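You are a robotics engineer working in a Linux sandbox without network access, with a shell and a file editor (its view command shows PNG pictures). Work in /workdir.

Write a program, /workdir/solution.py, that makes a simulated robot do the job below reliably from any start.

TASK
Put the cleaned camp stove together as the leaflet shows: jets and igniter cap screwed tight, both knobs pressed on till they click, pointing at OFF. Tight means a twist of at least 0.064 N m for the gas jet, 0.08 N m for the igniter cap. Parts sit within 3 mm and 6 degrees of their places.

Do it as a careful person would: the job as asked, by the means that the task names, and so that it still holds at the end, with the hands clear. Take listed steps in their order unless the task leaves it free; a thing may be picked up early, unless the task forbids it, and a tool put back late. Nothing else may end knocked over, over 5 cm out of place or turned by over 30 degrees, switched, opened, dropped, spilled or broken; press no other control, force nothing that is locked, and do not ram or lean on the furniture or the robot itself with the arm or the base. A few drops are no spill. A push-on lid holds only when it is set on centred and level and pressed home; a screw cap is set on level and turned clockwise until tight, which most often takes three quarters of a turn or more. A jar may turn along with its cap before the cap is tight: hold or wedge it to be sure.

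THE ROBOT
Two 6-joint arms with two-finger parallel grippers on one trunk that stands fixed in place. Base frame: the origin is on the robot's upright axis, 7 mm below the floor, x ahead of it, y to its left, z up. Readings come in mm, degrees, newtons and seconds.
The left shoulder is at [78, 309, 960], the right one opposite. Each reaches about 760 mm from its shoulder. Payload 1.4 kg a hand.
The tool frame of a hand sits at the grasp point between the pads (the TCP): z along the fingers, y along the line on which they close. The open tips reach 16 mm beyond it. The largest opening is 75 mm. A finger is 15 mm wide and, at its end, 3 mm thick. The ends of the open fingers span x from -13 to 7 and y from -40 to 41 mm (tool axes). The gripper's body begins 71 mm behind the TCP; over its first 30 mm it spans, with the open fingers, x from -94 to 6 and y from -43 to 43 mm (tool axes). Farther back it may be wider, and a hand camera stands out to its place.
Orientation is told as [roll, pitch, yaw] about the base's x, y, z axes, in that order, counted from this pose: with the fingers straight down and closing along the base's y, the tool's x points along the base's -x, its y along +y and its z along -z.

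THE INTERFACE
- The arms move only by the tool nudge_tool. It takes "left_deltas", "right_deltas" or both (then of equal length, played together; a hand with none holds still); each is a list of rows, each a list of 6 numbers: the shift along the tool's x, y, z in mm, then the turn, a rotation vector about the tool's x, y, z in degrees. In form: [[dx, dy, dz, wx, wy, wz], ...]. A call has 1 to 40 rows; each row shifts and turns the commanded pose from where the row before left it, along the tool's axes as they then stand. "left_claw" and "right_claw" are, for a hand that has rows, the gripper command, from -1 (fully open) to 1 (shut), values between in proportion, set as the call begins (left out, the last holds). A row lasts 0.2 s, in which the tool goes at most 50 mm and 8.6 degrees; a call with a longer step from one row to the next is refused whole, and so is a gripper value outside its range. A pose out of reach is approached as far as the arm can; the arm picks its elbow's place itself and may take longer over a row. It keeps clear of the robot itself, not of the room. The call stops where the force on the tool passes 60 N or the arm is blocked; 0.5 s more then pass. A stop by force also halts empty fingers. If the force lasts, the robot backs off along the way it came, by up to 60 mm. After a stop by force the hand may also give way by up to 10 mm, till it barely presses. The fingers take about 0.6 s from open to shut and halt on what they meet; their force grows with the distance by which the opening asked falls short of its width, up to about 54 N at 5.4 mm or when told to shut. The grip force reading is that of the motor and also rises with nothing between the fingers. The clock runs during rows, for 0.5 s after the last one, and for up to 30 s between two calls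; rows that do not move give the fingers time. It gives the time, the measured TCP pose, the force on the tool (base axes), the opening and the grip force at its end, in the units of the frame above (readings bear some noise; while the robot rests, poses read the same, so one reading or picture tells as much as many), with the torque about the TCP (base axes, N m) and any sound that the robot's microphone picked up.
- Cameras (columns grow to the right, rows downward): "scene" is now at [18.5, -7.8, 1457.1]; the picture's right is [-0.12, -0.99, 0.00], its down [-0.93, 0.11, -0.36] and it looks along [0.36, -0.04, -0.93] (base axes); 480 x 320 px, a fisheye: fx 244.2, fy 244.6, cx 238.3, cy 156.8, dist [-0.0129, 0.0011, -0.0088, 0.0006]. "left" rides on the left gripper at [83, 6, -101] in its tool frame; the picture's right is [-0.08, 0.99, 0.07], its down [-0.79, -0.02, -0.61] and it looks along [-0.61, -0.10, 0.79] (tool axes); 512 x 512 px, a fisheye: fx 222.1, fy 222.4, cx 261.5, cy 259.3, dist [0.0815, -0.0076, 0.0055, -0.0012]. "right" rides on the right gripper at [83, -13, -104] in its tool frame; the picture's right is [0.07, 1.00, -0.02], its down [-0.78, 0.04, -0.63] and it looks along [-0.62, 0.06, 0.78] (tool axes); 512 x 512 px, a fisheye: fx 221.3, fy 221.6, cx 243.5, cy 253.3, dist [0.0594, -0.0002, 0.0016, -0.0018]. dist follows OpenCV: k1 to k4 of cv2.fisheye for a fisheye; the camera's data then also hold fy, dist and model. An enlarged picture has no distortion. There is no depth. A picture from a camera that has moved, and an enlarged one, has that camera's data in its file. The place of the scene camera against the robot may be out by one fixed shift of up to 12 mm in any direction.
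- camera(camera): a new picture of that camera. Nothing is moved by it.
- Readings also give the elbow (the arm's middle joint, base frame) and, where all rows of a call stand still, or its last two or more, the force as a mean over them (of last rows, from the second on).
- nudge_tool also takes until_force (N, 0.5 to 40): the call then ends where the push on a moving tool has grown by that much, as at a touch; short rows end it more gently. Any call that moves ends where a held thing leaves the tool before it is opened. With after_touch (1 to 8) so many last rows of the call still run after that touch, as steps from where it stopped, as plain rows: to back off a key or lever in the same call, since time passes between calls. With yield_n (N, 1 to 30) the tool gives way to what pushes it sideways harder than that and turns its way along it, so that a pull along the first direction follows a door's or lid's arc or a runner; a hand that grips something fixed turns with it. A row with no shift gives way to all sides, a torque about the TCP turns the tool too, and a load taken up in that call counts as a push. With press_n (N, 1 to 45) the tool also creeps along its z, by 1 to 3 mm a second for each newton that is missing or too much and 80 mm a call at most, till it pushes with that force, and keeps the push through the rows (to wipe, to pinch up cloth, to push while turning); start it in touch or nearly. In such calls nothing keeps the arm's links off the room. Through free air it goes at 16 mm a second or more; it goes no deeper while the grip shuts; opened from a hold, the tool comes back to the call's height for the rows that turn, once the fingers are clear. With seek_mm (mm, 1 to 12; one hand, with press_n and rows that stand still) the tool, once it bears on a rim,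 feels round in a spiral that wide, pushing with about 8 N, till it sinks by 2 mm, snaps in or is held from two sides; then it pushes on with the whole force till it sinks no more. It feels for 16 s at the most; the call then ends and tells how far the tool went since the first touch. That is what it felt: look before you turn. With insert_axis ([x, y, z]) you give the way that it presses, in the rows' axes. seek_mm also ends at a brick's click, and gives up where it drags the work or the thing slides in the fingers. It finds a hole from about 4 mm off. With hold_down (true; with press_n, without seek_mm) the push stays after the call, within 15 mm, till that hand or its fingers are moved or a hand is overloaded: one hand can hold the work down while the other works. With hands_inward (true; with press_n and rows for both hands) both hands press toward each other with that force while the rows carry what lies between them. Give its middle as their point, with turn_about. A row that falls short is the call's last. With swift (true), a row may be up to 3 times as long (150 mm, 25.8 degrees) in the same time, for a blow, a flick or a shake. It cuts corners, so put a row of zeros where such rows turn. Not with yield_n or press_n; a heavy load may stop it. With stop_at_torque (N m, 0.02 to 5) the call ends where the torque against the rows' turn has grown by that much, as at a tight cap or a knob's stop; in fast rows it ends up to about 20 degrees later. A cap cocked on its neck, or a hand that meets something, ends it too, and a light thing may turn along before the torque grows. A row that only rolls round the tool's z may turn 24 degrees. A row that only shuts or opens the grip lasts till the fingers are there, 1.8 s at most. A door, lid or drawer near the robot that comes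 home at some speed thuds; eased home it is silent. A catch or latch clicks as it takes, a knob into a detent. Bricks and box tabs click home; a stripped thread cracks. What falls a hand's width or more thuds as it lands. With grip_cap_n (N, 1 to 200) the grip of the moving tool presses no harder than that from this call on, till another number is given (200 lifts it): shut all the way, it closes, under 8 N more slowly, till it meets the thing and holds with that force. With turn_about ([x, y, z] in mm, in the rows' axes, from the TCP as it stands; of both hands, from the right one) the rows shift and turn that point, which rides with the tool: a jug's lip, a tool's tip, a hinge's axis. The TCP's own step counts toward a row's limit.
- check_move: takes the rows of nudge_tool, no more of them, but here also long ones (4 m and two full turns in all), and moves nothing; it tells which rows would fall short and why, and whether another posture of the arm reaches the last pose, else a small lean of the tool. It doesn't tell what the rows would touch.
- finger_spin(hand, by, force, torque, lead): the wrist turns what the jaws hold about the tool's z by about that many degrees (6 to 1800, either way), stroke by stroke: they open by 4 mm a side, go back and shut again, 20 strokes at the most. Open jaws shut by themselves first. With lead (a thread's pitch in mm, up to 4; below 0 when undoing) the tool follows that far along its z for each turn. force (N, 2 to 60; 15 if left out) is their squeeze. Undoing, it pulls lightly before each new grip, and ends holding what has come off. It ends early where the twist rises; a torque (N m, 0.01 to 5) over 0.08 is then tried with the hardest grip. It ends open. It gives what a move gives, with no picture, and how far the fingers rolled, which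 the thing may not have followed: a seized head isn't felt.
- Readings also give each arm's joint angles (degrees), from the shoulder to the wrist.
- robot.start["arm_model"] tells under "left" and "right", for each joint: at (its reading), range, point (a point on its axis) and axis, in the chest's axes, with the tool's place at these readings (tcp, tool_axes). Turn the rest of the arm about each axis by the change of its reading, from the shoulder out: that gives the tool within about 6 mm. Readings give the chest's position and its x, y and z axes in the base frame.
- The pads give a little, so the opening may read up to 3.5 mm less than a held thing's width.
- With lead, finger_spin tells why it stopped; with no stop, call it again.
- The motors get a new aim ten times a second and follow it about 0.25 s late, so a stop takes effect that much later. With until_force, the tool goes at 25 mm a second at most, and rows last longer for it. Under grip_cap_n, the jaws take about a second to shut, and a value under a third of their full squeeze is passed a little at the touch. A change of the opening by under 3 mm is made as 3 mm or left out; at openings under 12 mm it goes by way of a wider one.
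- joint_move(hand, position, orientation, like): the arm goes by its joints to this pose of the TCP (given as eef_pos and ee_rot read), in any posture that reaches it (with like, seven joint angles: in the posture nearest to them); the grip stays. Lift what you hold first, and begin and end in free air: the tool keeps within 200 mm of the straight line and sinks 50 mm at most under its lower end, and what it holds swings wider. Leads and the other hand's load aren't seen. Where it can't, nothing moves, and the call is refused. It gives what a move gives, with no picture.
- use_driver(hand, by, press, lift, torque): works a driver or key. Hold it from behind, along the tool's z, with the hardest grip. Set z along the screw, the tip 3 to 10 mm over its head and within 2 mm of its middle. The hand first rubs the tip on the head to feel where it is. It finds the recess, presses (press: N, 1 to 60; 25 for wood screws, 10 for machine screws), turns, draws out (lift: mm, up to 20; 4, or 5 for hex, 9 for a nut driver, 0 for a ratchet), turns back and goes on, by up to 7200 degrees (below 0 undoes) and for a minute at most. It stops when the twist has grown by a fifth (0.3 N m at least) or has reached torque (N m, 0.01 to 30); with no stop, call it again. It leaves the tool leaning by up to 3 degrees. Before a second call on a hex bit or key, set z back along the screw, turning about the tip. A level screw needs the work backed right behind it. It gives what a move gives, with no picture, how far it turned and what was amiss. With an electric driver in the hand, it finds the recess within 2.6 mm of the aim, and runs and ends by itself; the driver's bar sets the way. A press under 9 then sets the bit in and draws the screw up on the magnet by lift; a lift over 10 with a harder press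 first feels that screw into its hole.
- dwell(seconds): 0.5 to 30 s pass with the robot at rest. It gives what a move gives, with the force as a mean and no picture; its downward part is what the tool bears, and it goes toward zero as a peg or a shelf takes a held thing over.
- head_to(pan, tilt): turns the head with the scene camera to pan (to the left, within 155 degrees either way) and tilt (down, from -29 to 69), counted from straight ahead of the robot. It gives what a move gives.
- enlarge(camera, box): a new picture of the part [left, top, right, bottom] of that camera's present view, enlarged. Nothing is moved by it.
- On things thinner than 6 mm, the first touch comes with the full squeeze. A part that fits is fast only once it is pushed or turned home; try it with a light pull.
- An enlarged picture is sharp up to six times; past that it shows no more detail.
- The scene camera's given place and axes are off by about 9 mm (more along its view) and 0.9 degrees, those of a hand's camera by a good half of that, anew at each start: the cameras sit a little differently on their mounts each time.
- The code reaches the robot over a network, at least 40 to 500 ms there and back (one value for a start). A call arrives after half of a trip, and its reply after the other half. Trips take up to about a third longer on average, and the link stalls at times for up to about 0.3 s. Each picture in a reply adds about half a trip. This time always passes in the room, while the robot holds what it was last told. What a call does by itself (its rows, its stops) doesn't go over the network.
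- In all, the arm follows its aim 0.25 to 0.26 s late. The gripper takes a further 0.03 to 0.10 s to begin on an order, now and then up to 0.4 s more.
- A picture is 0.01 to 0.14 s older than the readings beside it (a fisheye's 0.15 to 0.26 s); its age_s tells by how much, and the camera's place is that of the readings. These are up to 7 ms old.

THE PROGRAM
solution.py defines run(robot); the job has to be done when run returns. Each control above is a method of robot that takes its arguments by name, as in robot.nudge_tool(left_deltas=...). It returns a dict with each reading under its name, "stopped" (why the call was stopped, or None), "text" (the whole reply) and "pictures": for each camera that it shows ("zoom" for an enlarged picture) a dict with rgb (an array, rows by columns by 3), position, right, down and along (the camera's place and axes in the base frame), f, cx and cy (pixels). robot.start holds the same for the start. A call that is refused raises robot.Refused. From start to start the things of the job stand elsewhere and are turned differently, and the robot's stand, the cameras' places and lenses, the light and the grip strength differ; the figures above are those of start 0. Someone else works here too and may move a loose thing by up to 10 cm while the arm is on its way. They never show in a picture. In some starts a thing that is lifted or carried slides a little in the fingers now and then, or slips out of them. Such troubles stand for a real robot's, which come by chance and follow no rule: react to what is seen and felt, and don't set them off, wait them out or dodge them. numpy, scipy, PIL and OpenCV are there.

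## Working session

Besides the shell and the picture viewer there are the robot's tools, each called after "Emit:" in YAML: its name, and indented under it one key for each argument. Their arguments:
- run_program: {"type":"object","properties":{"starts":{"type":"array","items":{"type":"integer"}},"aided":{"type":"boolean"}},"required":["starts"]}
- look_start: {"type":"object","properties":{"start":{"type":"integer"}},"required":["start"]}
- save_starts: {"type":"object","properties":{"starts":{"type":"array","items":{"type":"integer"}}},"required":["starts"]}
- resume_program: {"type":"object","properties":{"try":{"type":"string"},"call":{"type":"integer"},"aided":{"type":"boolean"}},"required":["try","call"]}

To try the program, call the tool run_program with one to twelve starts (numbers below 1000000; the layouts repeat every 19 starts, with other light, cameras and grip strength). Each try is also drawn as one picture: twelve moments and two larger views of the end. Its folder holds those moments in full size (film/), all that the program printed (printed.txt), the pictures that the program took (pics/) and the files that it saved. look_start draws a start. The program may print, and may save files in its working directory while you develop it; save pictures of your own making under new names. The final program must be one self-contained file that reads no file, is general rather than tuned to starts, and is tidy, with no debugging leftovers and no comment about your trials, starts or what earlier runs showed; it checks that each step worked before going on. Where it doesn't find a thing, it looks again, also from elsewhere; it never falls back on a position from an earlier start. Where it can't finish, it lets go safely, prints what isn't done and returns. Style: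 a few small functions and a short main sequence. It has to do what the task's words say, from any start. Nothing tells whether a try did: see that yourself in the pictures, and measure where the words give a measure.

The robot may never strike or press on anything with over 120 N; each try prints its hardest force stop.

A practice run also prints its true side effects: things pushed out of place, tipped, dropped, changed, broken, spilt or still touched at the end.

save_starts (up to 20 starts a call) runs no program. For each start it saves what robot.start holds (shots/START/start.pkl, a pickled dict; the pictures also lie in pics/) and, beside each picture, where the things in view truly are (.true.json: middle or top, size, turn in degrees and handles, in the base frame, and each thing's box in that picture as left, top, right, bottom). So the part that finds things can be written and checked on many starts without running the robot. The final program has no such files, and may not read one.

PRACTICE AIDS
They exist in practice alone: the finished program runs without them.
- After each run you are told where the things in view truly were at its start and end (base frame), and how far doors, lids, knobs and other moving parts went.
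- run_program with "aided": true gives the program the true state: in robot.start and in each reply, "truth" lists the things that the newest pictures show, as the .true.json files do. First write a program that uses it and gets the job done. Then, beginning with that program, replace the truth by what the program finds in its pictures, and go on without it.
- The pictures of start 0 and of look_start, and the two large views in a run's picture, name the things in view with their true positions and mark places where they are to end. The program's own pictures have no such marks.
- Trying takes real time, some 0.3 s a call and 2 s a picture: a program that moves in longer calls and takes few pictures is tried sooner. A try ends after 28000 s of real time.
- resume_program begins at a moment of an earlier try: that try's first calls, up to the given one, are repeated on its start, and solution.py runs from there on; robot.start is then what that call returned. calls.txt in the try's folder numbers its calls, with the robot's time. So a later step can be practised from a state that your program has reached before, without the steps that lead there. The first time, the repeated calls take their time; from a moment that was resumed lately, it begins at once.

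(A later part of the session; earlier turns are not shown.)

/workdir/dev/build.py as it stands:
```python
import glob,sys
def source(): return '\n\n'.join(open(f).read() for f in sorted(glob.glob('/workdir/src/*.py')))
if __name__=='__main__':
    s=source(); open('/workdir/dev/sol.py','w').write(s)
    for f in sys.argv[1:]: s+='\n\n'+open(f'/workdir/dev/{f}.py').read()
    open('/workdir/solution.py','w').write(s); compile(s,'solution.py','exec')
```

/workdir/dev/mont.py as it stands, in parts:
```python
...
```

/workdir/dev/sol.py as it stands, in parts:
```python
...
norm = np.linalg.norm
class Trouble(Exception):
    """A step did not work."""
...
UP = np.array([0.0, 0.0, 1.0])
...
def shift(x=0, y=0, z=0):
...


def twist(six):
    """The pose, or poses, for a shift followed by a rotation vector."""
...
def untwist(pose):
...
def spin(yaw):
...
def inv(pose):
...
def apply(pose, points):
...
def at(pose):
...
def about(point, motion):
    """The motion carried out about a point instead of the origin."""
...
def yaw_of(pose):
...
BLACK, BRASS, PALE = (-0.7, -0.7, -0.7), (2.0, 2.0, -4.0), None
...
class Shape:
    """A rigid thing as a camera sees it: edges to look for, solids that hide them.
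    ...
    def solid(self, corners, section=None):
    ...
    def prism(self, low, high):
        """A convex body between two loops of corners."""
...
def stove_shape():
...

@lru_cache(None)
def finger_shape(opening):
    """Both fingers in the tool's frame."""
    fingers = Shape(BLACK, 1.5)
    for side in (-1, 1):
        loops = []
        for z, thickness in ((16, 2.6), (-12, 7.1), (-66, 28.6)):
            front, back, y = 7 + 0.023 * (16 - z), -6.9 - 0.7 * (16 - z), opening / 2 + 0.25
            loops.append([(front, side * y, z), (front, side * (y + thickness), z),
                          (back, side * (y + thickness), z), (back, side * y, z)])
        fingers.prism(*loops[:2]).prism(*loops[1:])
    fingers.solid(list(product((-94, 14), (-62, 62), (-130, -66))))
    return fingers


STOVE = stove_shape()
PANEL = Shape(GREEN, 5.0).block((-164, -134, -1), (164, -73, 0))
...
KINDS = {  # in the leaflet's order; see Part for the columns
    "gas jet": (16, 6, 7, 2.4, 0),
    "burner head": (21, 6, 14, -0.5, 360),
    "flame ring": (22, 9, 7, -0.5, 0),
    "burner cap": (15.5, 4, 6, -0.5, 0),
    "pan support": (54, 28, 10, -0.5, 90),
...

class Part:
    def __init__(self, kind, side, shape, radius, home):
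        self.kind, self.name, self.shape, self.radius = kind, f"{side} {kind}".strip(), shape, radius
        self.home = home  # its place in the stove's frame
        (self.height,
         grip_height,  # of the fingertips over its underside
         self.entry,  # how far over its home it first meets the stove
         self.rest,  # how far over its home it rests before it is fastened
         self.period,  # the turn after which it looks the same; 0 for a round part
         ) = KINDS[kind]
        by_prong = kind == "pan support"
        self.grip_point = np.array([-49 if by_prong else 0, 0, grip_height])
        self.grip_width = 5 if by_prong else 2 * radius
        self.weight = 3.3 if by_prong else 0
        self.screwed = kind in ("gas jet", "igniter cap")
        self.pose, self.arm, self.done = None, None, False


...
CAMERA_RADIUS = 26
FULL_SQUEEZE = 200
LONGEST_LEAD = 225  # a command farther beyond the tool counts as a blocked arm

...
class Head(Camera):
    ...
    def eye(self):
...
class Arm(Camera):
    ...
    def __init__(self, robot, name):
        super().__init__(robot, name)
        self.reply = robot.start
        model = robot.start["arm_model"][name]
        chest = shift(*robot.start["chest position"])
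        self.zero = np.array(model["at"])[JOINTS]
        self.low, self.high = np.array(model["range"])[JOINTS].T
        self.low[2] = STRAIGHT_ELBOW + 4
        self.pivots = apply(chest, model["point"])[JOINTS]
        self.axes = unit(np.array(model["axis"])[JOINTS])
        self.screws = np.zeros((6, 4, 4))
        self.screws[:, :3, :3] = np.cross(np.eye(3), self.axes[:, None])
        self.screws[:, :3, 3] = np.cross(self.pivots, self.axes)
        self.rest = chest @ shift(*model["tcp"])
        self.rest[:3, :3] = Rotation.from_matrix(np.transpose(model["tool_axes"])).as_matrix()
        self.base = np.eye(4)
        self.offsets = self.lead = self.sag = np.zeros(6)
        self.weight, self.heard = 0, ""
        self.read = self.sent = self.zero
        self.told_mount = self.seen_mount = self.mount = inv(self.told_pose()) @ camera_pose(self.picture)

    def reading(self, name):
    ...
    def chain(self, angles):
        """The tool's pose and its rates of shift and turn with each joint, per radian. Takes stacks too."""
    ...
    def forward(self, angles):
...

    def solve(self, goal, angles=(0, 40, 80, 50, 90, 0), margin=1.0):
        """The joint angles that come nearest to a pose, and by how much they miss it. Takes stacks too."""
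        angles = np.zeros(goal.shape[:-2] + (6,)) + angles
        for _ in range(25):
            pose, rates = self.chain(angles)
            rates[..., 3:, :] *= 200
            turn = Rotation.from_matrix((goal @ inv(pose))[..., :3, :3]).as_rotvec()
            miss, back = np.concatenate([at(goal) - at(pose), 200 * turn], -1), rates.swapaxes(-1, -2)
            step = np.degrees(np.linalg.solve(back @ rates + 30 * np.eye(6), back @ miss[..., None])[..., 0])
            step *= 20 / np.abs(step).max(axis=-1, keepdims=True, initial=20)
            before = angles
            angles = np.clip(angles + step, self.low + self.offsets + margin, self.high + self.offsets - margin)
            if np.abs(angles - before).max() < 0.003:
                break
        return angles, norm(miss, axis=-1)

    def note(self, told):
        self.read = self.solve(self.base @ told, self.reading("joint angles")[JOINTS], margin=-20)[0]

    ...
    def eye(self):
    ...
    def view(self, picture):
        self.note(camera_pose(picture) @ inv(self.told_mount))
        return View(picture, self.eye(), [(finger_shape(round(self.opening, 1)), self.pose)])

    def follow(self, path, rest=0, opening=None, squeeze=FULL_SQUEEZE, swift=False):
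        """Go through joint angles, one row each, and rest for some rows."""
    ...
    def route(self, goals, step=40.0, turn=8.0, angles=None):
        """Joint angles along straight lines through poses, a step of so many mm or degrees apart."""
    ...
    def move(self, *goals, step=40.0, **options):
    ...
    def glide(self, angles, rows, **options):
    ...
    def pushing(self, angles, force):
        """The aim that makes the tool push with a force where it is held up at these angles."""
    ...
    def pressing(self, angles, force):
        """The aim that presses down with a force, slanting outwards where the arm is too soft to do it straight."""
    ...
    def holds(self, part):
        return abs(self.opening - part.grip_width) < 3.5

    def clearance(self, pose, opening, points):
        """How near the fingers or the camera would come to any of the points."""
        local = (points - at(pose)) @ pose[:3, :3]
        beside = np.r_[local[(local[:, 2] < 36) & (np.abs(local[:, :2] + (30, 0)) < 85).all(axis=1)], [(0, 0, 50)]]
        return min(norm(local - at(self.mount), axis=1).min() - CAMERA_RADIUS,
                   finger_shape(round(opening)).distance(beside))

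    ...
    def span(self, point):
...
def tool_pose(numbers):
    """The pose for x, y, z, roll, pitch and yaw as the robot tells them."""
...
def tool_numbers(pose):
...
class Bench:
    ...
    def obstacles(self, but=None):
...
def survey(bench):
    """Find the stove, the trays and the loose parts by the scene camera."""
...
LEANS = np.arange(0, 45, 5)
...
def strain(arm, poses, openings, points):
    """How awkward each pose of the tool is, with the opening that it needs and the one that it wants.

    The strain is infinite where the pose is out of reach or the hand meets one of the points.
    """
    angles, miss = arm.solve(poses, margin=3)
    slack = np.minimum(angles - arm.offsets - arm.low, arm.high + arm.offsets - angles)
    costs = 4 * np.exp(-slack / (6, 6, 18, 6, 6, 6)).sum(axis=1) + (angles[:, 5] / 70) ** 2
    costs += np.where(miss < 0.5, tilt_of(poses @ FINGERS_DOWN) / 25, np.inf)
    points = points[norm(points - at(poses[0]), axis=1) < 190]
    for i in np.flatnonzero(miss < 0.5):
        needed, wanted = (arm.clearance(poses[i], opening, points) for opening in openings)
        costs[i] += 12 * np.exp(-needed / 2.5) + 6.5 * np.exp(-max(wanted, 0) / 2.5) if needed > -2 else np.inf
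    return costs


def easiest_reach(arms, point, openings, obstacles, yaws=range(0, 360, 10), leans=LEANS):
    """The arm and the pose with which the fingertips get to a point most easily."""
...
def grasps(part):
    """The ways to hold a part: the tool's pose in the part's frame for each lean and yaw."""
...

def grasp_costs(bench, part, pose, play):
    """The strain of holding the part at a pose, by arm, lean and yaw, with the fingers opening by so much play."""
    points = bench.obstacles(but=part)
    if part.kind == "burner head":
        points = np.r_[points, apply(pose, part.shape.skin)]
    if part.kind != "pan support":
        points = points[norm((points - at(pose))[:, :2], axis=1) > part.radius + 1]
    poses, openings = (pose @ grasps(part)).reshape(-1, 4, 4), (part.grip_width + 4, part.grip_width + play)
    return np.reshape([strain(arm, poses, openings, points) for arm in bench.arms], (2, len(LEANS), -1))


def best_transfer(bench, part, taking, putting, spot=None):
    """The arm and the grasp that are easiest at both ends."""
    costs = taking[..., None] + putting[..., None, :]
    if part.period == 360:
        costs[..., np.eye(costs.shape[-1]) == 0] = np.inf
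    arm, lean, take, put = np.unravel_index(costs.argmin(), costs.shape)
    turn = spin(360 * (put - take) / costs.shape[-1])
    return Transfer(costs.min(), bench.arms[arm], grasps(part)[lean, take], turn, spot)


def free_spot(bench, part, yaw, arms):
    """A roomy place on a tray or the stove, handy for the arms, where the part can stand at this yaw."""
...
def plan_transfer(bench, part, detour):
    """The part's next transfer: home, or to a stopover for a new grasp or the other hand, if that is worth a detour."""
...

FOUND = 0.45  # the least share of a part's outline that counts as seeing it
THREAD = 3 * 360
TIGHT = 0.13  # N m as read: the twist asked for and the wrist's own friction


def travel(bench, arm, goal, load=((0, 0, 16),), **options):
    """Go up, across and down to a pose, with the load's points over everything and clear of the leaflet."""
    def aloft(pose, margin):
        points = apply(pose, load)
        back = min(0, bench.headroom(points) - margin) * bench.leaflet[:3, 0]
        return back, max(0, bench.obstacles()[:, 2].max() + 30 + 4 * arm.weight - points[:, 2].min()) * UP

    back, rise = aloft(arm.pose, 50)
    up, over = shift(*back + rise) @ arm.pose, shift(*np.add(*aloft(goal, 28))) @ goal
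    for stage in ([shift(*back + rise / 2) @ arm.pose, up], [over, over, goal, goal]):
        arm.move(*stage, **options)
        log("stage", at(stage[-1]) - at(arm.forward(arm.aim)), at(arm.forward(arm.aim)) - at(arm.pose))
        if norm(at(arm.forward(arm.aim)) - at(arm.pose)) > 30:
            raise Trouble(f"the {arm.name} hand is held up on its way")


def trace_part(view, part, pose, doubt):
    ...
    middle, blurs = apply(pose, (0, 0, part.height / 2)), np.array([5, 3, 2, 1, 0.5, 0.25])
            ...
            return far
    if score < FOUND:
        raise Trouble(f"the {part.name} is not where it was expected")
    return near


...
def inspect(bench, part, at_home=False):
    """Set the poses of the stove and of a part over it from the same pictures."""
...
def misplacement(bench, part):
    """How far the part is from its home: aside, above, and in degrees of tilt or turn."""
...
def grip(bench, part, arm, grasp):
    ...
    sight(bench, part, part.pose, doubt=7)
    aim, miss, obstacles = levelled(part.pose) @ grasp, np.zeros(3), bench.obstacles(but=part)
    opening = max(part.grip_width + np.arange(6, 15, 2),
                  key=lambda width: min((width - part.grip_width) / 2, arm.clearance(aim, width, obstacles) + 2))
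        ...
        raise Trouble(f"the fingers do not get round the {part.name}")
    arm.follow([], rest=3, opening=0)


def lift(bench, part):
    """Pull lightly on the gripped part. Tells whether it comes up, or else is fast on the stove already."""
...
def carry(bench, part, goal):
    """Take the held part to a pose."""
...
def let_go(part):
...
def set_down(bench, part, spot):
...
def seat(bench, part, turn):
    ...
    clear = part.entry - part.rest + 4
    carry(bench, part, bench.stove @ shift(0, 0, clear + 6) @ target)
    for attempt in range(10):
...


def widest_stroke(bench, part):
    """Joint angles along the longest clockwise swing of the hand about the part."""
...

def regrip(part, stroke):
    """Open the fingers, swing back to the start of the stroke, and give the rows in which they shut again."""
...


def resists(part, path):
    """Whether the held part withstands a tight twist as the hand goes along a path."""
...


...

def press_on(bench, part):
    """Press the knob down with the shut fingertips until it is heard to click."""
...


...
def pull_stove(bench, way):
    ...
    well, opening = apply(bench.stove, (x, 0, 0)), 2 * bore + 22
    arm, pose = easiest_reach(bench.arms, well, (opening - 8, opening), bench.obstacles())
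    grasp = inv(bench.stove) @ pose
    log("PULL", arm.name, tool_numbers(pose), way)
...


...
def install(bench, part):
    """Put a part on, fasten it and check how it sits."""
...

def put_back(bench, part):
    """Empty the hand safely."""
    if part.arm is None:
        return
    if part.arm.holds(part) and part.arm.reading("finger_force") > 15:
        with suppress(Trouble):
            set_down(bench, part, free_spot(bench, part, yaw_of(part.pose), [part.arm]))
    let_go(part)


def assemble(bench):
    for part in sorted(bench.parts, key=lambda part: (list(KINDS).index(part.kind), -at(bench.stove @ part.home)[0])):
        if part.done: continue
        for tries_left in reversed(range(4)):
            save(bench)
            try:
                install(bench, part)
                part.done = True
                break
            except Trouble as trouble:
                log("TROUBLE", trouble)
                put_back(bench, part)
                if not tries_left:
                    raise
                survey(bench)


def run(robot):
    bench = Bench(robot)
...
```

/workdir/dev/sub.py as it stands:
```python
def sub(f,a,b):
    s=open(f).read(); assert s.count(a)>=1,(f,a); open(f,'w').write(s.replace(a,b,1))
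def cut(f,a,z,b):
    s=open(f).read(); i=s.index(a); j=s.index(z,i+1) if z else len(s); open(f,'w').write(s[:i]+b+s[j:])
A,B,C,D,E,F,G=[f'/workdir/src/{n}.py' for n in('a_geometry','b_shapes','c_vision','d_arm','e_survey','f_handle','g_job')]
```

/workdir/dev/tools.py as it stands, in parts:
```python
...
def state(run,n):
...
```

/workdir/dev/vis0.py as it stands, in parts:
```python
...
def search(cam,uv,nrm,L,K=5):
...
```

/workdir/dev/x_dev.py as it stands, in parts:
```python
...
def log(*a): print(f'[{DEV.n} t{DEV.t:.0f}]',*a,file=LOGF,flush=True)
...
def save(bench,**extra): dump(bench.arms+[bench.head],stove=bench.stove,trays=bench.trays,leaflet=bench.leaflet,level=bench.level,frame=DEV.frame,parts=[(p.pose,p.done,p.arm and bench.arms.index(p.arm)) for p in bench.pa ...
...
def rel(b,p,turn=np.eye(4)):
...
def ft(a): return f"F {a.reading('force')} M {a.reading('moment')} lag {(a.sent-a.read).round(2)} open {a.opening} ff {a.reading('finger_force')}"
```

```bash
cd /workdir && cat > dev/T <<'EOF'
#!/usr/bin/env python3
import re,glob,sys
for f in sorted(glob.glob(f'/workdir/runs/{sys.argv[1]}*/log.txt')):
    s=f.split('/')[-2]+' '
    for l in open(f):
        m=re.search(r'(lowered|tight|LEFT).*true \[(.*?)\]',l)
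        if m:
            y=float(m[2].split()[-1])
            if m[1]=='lowered': y0=y
            elif m[1]=='LEFT' and ('jet' in l or 'igniter' in l): s+=f'{(y-y0+180)%360-180:.0f} '
    print(s)
EOF
chmod +x dev/T; dev/T '03[135]'
```

```text
031_start10 0 0 0 
031_start2 -32 0 -1 
033_start10 0 0 0 
033_start2 0 0 0 
035_start20 0 0 
035_start22 0 -1 -1 
035_start23 0 1 -1 
035_start28 0 0 0 
035_start34 0 0 
035_start38 0 0 
```

```bash
cd /workdir && dev/M 035_start23 3 520 249_0 249_1 273_0 273_1 285_0 285_1
```

```text
(no output)
```

View /tmp/m.png

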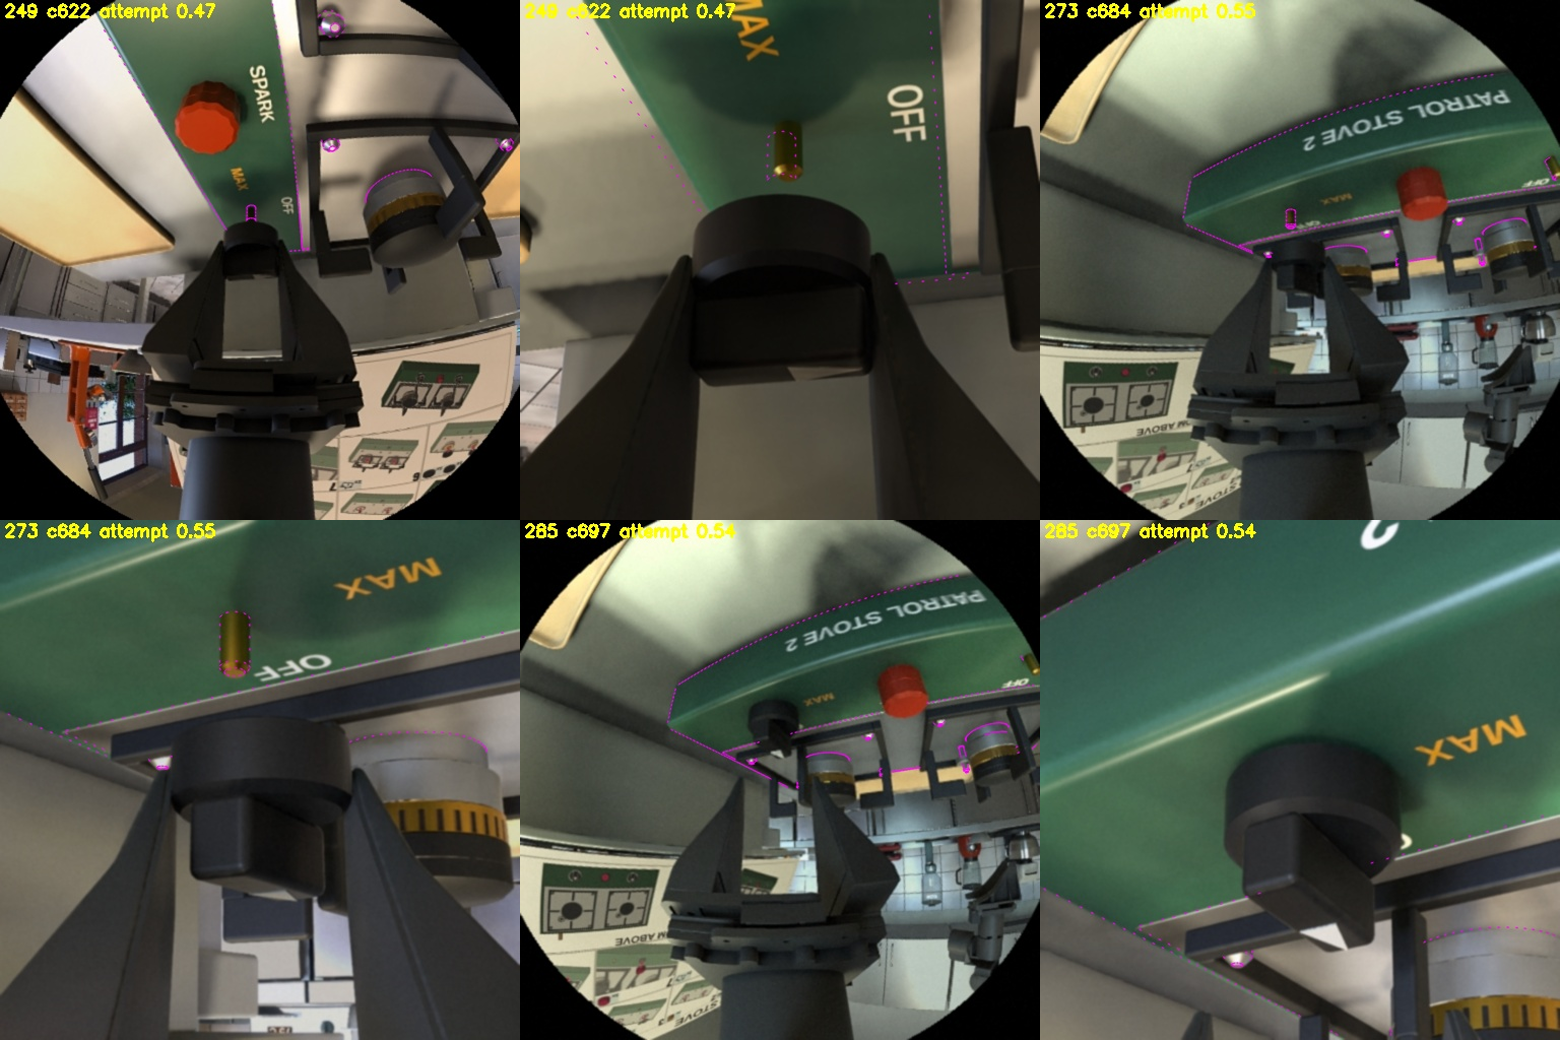

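```bash
cd /workdir && python3 - <<'EOF'
import re,glob,collections
d=collections.defaultdict(list); e=collections.defaultdict(list)
for f in sorted(glob.glob('runs/03[35]_*/log.txt')):
    for l in open(f):
        m=re.search(r'PLAN (?:small |large )?(\w+ \w+)',l)
        if m: k=m[1]
        m=re.search(r'attempt ([\d.]+)',l)
        if m: last=float(m[1])
        if re.search(r'hover|lowered|LEFT',l): d[k].append(last)
for k,v in d.items(): v.sort(); print(k,len(v),v[:6],v[len(v)//2])
EOF
PYTHONPATH=dev python3 - <<'EOF'
from sub import *
cut(D,'    def solve(self','    def note(','''    def solve(self, goal, angles=(0, 40, 80, 50, 90, 0), margin=2.0):
        """The joint angles that come nearest to a pose, in position first, and their miss. Takes stacks too."""
        low, high = self.low + self.offsets + margin, self.high + self.offsets - margin
        angles = np.zeros(goal.shape[:-2] + (6,)) + angles
        for _ in range(30):
            pose, rates = self.chain(angles)
            rates[..., 3:, :] *= 60
            turn = Rotation.from_matrix((goal @ inv(pose))[..., :3, :3]).as_rotvec()
            miss = np.concatenate([at(goal) - at(pose), 60 * turn], -1)
            for _ in range(3):
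                back = rates.swapaxes(-1, -2)
                step = np.degrees(np.linalg.solve(back @ rates + 30 * np.eye(6), back @ miss[..., None])[..., 0])
                rates = rates * np.where(step > 0, angles < high, angles > low)[..., None, :]
            step *= 20 / np.abs(step).max(axis=-1, keepdims=True, initial=20)
            angles = np.clip(angles + step, low, high)
            if np.abs(step).max() < 0.003:
                break
        return angles, norm(miss, axis=-1)

''')
sub(D,"STRAIGHT_ELBOW + 4","STRAIGHT_ELBOW + 12")
EOF
cd dev; python3 - <<'EOF'
from tools import *
b=state('035_start34',277); a=b.arms[1]
for p in ([474,193,830,0,-40,48],[474,193,900,0,-40,48],[630,-93,900,0,-35,23],[630,-93,930,0,-20,23],[630,-93,930,0,0,23],[700,-93,900,0,-40,23],[400,-300,1000,0,0,100],[300,-100,1000,0,-40,150],[584,-235,900,0,0,96],[200,-300,900,0,-40,0]):
    T=tool_pose(np.array(p,float)); t=time.time(); q,m=a.solve(T); print(p,q.round(),round(m,1),(tool_numbers(a.forward(q))-p).round(1),round(time.time()-t,3))
EOF
```

```text
gas jet 50 [0.53, 0.54, 0.55, 0.57, 0.57, 0.57] 0.6
burner head 52 [0.55, 0.57, 0.57, 0.57, 0.57, 0.58] 0.61
flame ring 44 [0.53, 0.55, 0.56, 0.56, 0.58, 0.58] 0.61
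burner cap 43 [0.55, 0.58, 0.58, 0.58, 0.58, 0.58] 0.62
pan support 38 [0.52, 0.53, 0.54, 0.59, 0.59, 0.61] 0.65
igniter cap 15 [0.59, 0.61, 0.63, 0.64, 0.65, 0.65] 0.66
gas knob 47 [0.55, 0.6, 0.6, 0.6, 0.6, 0.61] 0.64
[474, 193, 830, 0, -40, 48] [50. 79. 21. 39. 91.  2.] 0.8 [-0.1 -0.2 -0.   0.  -0.7 -0. ] 0.003
[474, 193, 900, 0, -40, 48] [50. 72. 21. 43. 91.  1.] 4.1 [-0.6 -0.8 -0.3  0.1 -3.8 -0. ] 0.002
[630, -93, 900, 0, -35, 23] [20. 70. 21. 53. 88. -2.] 0.3 [-0.1 -0.  -0.  -0.  -0.2  0. ] 0.002
[630, -93, 930, 0, -20, 23] [20. 67. 21. 55. 89. -2.] 17.7 [ -3.8  -1.4  -1.4  -0.9 -16.4   0.3] 0.002
[630, -93, 930, 0, 0, 23] [ 20.  63.  21.  83.  78. -54.] 111.4 [-87.5 -37.9   5.8  -3.4 -17.1  52.7] 0.005
[700, -93, 900, 0, -40, 23] [18. 74. 21. 34. 87. -4.] 11.3 [ -2.8  -0.9  -0.6  -1.2 -10.4   0.4] 0.002
[400, -300, 1000, 0, 0, 100] [  8.  16.  86.  78.  90. -92.] 0.0 [ 0.  0.  0.  0.  0. -0.] 0.002
[300, -100, 1000, 0, -40, 150] [  30.   12.   92.   83.   57. -117.] 14.1 [-1.2  1.1 -2.2 -9.2  7.4 -2.6] 0.002
[584, -235, 900, 0, 0, 96] [ 13.  68.  21.  83.  91. -83.] 8.1 [ 0.5  0.1 -1.  -7.6 -0.2 -0.2] 0.002
[200, -300, 900, 0, -40, 0] [  5. -66. 164.  43.  93.   4.] 0.0 [ 0. -0. -0.  0.  0. -0.] 0.002
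```

```bash
cd /workdir && PYTHONPATH=dev python3 - <<'EOF'
from sub import *
sub(D,'''            for _ in range(3):
                back = rates.swapaxes(-1, -2)
                step = np.degrees(np.linalg.solve(back @ rates + 30 * np.eye(6), back''','''            damping = (30 + 60 * norm(miss, axis=-1)[..., None, None]) * np.eye(6)
            for _ in range(3):
                back = rates.swapaxes(-1, -2)
                step = np.degrees(np.linalg.solve(back @ rates + damping, back''')
EOF
cd dev; python3 - <<'EOF'
from tools import *
import os
for r in sorted(glob.glob('../runs/03[35]_*')):
    n=max(int(f.split('_')[-1][:-4]) for f in glob.glob(r+'/state_*'))
    b=state(os.path.basename(r),n); print(r[8:],*[(a.offsets.round(1),untwist(about(-a.pivots[0],a.base))[:3].round()) for a in b.arms])
b=state('035_start34',277); a=b.arms[1]
rng=np.random.default_rng(1)
P=np.c_[rng.uniform(300,680,400),rng.uniform(-450,150,400),rng.uniform(780,980,400),np.zeros(400),rng.uniform(-40,0,400),rng.uniform(-90,110,400)]
P=P[a.span(P[:,:3])<660]
T=np.array([tool_pose(p) for p in P]); t=time.time(); q,m=a.solve(T); print(time.time()-t)
lo,hi=a.low+a.offsets+2,a.high+a.offsets-2
bad=0
for p,G,qq,mm in zip(P,T,q,m):
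    if mm>.01:
        f=lambda x:(lambda F:np.r_[at(G)-at(F),60*Rotation.from_matrix((G@inv(F))[:3,:3]).as_rotvec()])(a.forward(x))
        r=least_squares(f,[0,40,80,50,90,0],bounds=(lo,hi)); 
        if mm>norm(r.fun)+.2: print(p.round(),round(mm,1),round(norm(r.fun),1),qq.round(),r.x.round())
print((m>.01).sum(),len(m),np.sort(norm(at(a.forward(q))-at(T),axis=1))[-10:])
EOF
```

```text
033_start10 (array([ 0. ,  0.2,  0.4,  0.4, -0.2, -1.5]), array([6., 1., 3.])) (array([ 0.3, -1. ,  0.7, -0.4,  2.6, -2. ]), array([-0.,  7., -3.]))
033_start2 (array([-0.1, -0. ,  0.5, -0.3, -0.5, -2.5]), array([0., 1., 3.])) (array([ 0.5,  0.4,  0.5,  4.7, -1.3, -1.3]), array([21., -6.,  1.]))
035_start20 (array([-0.3,  0.1,  0.3,  3.1, -0.2, -1.1]), array([20., -3., 10.])) (array([ 0.2, -0.2,  0.9,  1.6,  0.2,  0.4]), array([18., -4., 13.]))
035_start22 (array([-0.1, -0. ,  0.3,  1.6, -0.9, -1.4]), array([ 8., -1.,  5.])) (array([-0.4,  0.3,  0.7,  0.5, -1.1, -2.5]), array([ 4., -2., 11.]))
035_start23 (array([-0.5,  0.1,  0.3, -0.8, -1.4, -2.6]), array([-3., 11.,  9.])) (array([ 1.1, -0.3, -0. ,  1.8,  2.6, -0.5]), array([ 7., 10.,  8.]))
035_start28 (array([-1.2,  0.2, -0. ,  3. , -1.4, -1.9]), array([-4., -2., 16.])) (array([ 0.2, -0.5,  0. , -3.7,  0.7, -2.7]), array([-29.,   3.,  17.]))
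035_start34 (array([-0.7, -0.5, -2.6,  4.3,  0.4, -2.4]), array([-2., -8., -1.])) (array([ 1.3, -0.4,  1.2, -3.1,  0.7, -1.1]), array([-9., -7., 18.]))
035_start38 (array([ 0.3,  0.1, -0.4,  0.7,  2.2,  0.8]), array([ 5., 11., 10.])) (array([ 0.5, -0.7,  0.4, -0.3, -0.3, -1.5]), array([ 7., 10.,  8.]))
0.06508111953735352
[ 590. -258.  956.    0.  -11.  -83.] 14.3 13.2 [ 3. 62. 21. 83. 99. 83.] [  4.  60.  24.  83. 100.  86.]
[453.   3. 937.   0. -14.   8.] 2.2 0.5 [37. 63. 21. 83. 96. 28.] [37. 63. 22. 83. 97. 29.]
[405. 124. 922.   0. -16. -58.] 15.6 15.3 [ 50.  66.  21.  83. 104. 105.] [ 51.  65.  23.  83. 105. 107.]
140 368 [ 7.28  7.45  7.48  7.66  7.85  8.11  8.17  8.27  8.88 10.14]
```

```bash
cd /workdir && PYTHONPATH=dev python3 - <<'EOF'
from sub import *
# jaws as one solid for clearance
cut(B,'@lru_cache(None)\ndef finger_shape','STOVE = stove_shape()','''def finger_sections(opening, side):
    """Three loops of corners across a finger, from its tip to its root, in the tool's frame."""
    for z, thickness in ((16, 2.6), (-12, 7.1), (-66, 28.6)):
        front, back, y = 7 + 0.023 * (16 - z), -6.9 - 0.7 * (16 - z), opening / 2 + 0.25
        yield [(front, side * y, z), (front, side * (y + thickness), z),
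               (back, side * (y + thickness), z), (back, side * y, z)]


@lru_cache(None)
def hand_shape(opening, filled=False):
    """The gripper in the tool's frame; filled, with the room that the fingers sweep as they shut."""
    hand = Shape(BLACK, 1.5)
    fingers = np.array([list(finger_sections(opening, side)) for side in (-1, 1)])
    for pieces in (fingers[:, :2], fingers[:, 1:]):
        if filled:
            hand.solid(pieces.reshape(-1, 3))
        else:
            hand.prism(*pieces[0]).prism(*pieces[1])
    hand.solid(list(product((-94, 14), (-62, 62), (-130, -66))))
    return hand


''')
sub(D,"finger_shape(round(self.opening, 1))","hand_shape(round(self.opening, 1))")
sub(D,"finger_shape(round(opening)).distance","hand_shape(round(opening), filled=True).distance")
sub(E,"finger_shape(opening)","hand_shape(opening)")
sub(B,"self.grip_width = 5 if","self.grip_width = 7 if")
sub(B,'''        self.screwed = kind in ("gas jet", "igniter cap")
''','''        self.screwed = kind in TIGHT
''')
sub(B,'''

class Part:''','''TIGHT = {"gas jet": 0.064, "igniter cap": 0.08}  # N m


class Part:''')
sub(D,"abs(self.opening - part.grip_width) < 3.5","-3.5 < self.opening - part.grip_width < 0.5")
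sub(F,"4 * np.exp(-slack / (6, 6, 18, 6, 6, 6)).sum(axis=1)","np.exp(-slack / (6, 6, 12, 6, 6, 6)) @ (4, 4, 10, 4, 4, 4)")
cut(F,'def grasp_costs','def best_transfer','''def surroundings(bench, part, pose):
    """The points that the hand has to keep clear of as it holds the part at a pose."""
    def beside(points):
        return points[norm((points - at(pose))[:, :2], axis=1) > part.radius + 1]

    points = bench.obstacles(but=part)
    if part.kind != "pan support" and norm(at(pose) - at(bench.stove @ part.home)) < 12:
        points = beside(points)
    return np.r_[points, beside(apply(pose, part.shape.skin))] if part.kind == "burner head" else points


def grasp_costs(bench, part, pose, play):
    """The strain of holding the part at a pose, by arm, lean and yaw, with the fingers opening by so much play."""
    points = surroundings(bench, part, pose)
    poses, openings = (pose @ grasps(part)).reshape(-1, 4, 4), (part.grip_width + 4, part.grip_width + play)
    return np.reshape([strain(arm, poses, openings, points) for arm in bench.arms], (2, len(LEANS), -1))


''')
sub(F,'''FOUND = 0.45  # the least share of a part's outline that counts as seeing it
THREAD = 3 * 360
TIGHT = 0.13  # N m as read: the twist asked for and the wrist's own friction
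''','''FOUND = 0.45  # the least share of a part's outline that counts as seeing it
CONFIRMED = 0.33  # the same where its place is well known
THREAD = 3 * 360
''')
sub(F,'''    for stage in ([shift(*back + rise / 2) @ arm.pose, up], [over, over, goal, goal]):''','''    descent = [shift(*share * (at(over) - at(goal))) @ goal for share in (1, 1, 0.4, 0.2, 0.07, 0, 0)]
    for stage in ([shift(*back + rise / 2) @ arm.pose, up], descent):''')
sub(F,"    if score < FOUND:\n","    if score < (FOUND if doubt > 3 else CONFIRMED):\n")
sub(F,"np.zeros(3), bench.obstacles(but=part)\n    opening","np.zeros(3), surroundings(bench, part, part.pose)\n    opening")
sub(F,'''    arm.follow([], rest=3, opening=0)


def lift''','''    arm.follow([], rest=4, opening=0)
    if not arm.holds(part):
        raise Trouble(f"the fingers have not shut on the {part.name} alone")


def lift''')
sub(F,"carry(bench, part, bench.stove @ shift(0, 0, clear + 6) @ target)","carry(bench, part, bench.stove @ shift(0, 0, clear + 9) @ target)")
cut(F,'def resists','def press_on','''def resistance(part, stroke):
    """The mean twist against the hand, about the part's axis, as it goes along a stroke."""
    arm, twists = part.arm, []
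    for index in np.linspace(1, len(stroke) - 1, 8).round():
        arm.follow([stroke[int(index)]], rest=2)
        lever = (at(arm.pose) - at(part.pose)) / 1000
        twists.append((arm.reading("moment") + np.cross(lever, arm.reading("force")))[2])
    log("twist", np.array(twists), np.mean(twists).round(3), ft(arm))
    return np.mean(twists)


def screw(bench, part):
    """Turn the held part clockwise in strokes until it is down and tight. The squeeze limits the twist."""
    arm = part.arm
    start = arm.route([about(at(part.pose), spin(-yaw)) @ arm.pose for yaw in range(5, 41, 5)], angles=arm.angles)
    with suppress(Trouble):
        arm.follow(arm.pushing(start, -3 * UP))
    stroke = widest_stroke(bench, part)
    swing = 10 * (len(stroke) - 1)
    log("stroke", len(stroke), tool_numbers(arm.forward(stroke[0])), tool_numbers(arm.forward(stroke[-1])))
    swing_back(part, stroke)
    friction = resistance(part, stroke)
    for turned in range(30, 2 * THREAD, swing):
        squeeze, reserve = (28, 2) if turned < THREAD + swing else (FULL_SQUEEZE, 1)
        with suppress(Trouble):
            swing_back(part, stroke)
            if turned < THREAD:
                arm.follow([arm.aim] * 3 + [*stroke[1:]], opening=0, squeeze=squeeze, swift=True)
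                continue
            arm.follow([], rest=3, opening=0, squeeze=squeeze)
            if resistance(part, stroke) - friction > reserve * TIGHT[part.kind]:
                inspect(bench, part, at_home=True)
                log("tight", turned, rel(bench, part))
                if misplacement(bench, part)[1] < 1:
                    return
    raise Trouble(f"the {part.name} does not get tight")


''')
cut(F,'def regrip','def resistance','''def swing_back(part, stroke):
    """Open the fingers and swing them round the part to the start of the stroke."""
    arm = part.arm
    here = np.abs(stroke[:, 5] - arm.angles[5]).argmin()
    onto = arm.route([arm.forward(stroke[here])], angles=arm.angles)
    arm.follow([arm.angles] * 2 + [*onto, *stroke[:here:2][::-1]], opening=part.grip_width + 8, swift=True)


''')
cut(F,'def press_on',None,'''def touch(arm, pose):
    """Set the fingertips down on what lies at a pose, correcting the aim until they land there."""
    aim = shift(0, 0, -2) @ pose
    for _ in range(8):
        arm.move(shift(0, 0, 10) @ aim, aim, step=4, rest=1)
        miss = at(pose) - at(arm.pose)
        log("on top", miss)
        if norm(miss[:2]) < 1.6 and miss[2] > -3:
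            break
        aim = shift(*0.6 * miss) @ aim
    if norm(miss[:2]) > 3:
        raise Trouble(f"the {arm.name} fingertips do not land where they should")


def press_on(bench, part):
    """Press the knob down with the shut fingertips until it is heard to click."""
    arm, top = easiest_reach([part.arm], apply(part.pose, part.height * UP), (0, 0), bench.obstacles(but=part))
    arm.move(shift(0, 0, 18) @ top, shift(0, 0, 10) @ top, step=7, opening=0, rest=3)
    try:
        touch(arm, top)
        resting, arm.heard = arm.aim, ""
        for force in range(12, 61, 6):
            arm.glide(arm.pressing(resting, force), 3, rest=1)
            log("press", force, at(arm.pose) - at(top), arm.reading("force"))
            if "snap" in arm.heard or "click" in arm.heard:
                log("snap at", force, ft(arm))
                return
        raise Trouble(f"the {part.name} does not click")
    finally:
        arm.glide(arm.solve(top, arm.angles)[0], 7)
        arm.move(shift(0, 0, 16) @ top, step=8, rest=1, opening=45)
''')
sub(G,'''    arm, pose = easiest_reach(bench.arms, well, (opening - 8, opening), bench.obstacles())
''','''    points = bench.obstacles()
    arm, pose = easiest_reach(bench.arms, well, (opening - 8, opening), points[norm(points - well, axis=1) > bore + 7])
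''')
cut(G,'def put_back','def run(','''def put_back(bench, part):
    """Empty the hand safely."""
    if part.arm.holds(part) and part.arm.reading("finger_force") > 15:
        with suppress(Trouble):
            set_down(bench, part, free_spot(bench, part, yaw_of(part.pose), [part.arm]))
    with suppress(Trouble):
        let_go(part)


def assemble(bench):
    for part in sorted(bench.parts, key=lambda part: (list(KINDS).index(part.kind), -at(bench.stove @ part.home)[0])):
        if part.done: continue
        for tries_left in reversed(range(5)):
            save(bench)
            try:
                install(bench, part)
                part.done = True
                break
            except Trouble as trouble:
                log("TROUBLE", trouble)
                if part.arm:
                    put_back(bench, part)
                if not tries_left:
                    raise
                survey(bench)


''')
EOF
grep -n "TIGHT" src/*.py
```

```text
src/b_shapes.py:231:TIGHT = {"gas jet": 0.064, "igniter cap": 0.08}  # N m
src/b_shapes.py:248:        self.screwed = kind in TIGHT
src/f_handle.py:336:            if resistance(part, stroke) - friction > reserve * TIGHT[part.kind]:
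```

```bash
cd /workdir && PYTHONPATH=dev python3 - <<'EOF'
from sub import *
cut(F,'    swing_back(part, stroke)\n    friction','def touch','''    for _ in range(30, THREAD, swing):
        with suppress(Trouble):
            swing_back(part, stroke)
            arm.follow([arm.aim] * 3 + [*stroke[1:]], opening=0, squeeze=MILD_SQUEEZE, swift=True)
    swing_back(part, stroke)
    friction = resistance(part, stroke)
    for squeeze, reserve in [(MILD_SQUEEZE, 2)] + [(FULL_SQUEEZE, 1)] * (THREAD // swing):
        with suppress(Trouble):
            swing_back(part, stroke)
            arm.follow([], rest=3, opening=0, squeeze=squeeze)
            if resistance(part, stroke) - friction > reserve * TIGHT[part.kind]:
                inspect(bench, part, at_home=True)
                log("tight", squeeze, rel(bench, part))
                if misplacement(bench, part)[1] < 1:
                    return
    raise Trouble(f"the {part.name} does not get tight")


''')
sub(D,"FULL_SQUEEZE = 200\n","MILD_SQUEEZE, FULL_SQUEEZE = 28, 200\n")
EOF
python3 dev/build.py x_dev x_a; cd dev; python3 - <<'EOF'
from tools import *
for r,n in(('035_start38',331),('035_start34',386),('035_start23',504)):
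    b=state(r,n)
    for a in b.arms: a.low[2]=26
    for p in b.parts:
        if not p.done:
            t=time.time()
            try: plan_transfer(b,p,2)
            except Trouble as e: print(e)
            p.done=True
EOF
```

```text
PLAN small burner cap left 3.2 3.2 [461. 325. 789.   0. -20. -46.] HOME [438. -29. 865.  -0. -20. -66.]
PLAN large burner cap right 14.4 14.4 [ 420. -438.  789.   -0.  -40.  -63.] HOME [592.   3. 864.  -0. -40.  34.]
PLAN small pan support right 2.7 2.7 [ 609. -337.  813.    0.  -25.    6.] HOME [387. -46. 859.  -0. -25.  14.]
PLAN large pan support left 5.9 5.9 [641. 216. 813.   0. -40.  14.] HOME [585.  61. 857.  -1. -40. -76.]
PLAN igniter cap left inf 14.3 [532. 312. 791.   0. -40.   4.] STOPOVER [ 493. -126.  836.    0.  -40.  -10.]
PLAN small gas knob right 9.2 9.2 [461. 141. 789.   0. -30.  47.] HOME [ 466. -141.  835.    0.  -30.  104.]
PLAN large gas knob right inf 8.7 [ 425. -263.  788.    0.    0.  -44.] STOPOVER [ 450. -389.  788.    0.    0.   80.]
PLAN small burner cap left inf 10.9 [478. 199. 781.  -0.  -5. -12.] STOPOVER [412.   7. 828.   0.  -5. -50.]
PLAN large burner cap right 1.4 1.4 [ 462. -420.  782.    0.  -10.  -12.] HOME [469. -97. 859.  -0. -10.  23.]
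PLAN small pan support right 3.5 3.5 [ 600. -328.  806.    0.  -35.  -17.] HOME [579. -91. 852.  -0. -35.   3.]
PLAN large pan support left 4.2 4.2 [625. 214. 806.   0. -35.  20.] HOME [468. -42. 852.   0. -35. -87.]
PLAN igniter cap left 3.9 3.9 [564. 290. 784.   0. -30.  -2.] HOME [542.  16. 831.  -0. -30. -27.]
PLAN small gas knob left inf 9.3 [484. 130. 781.   0.   0. -81.] STOPOVER [463. 297. 781.   0.   0.  50.]
PLAN large gas knob right 9.2 5.3 [ 432. -279.  781.    0.    0.    7.] STOPOVER [ 454. -366.  781.    0.    0.  -90.]
PLAN small gas knob right 2.1 2.1 [ 406. -173.  784.    0.  -15.   53.] HOME [419.  12. 831.  -0. -15.  82.]
PLAN large gas knob left 22.5 11.1 [368. 295. 783.   0.   0.  -4.] STOPOVER [367.  13. 829.   0.   0.  -0.]
```

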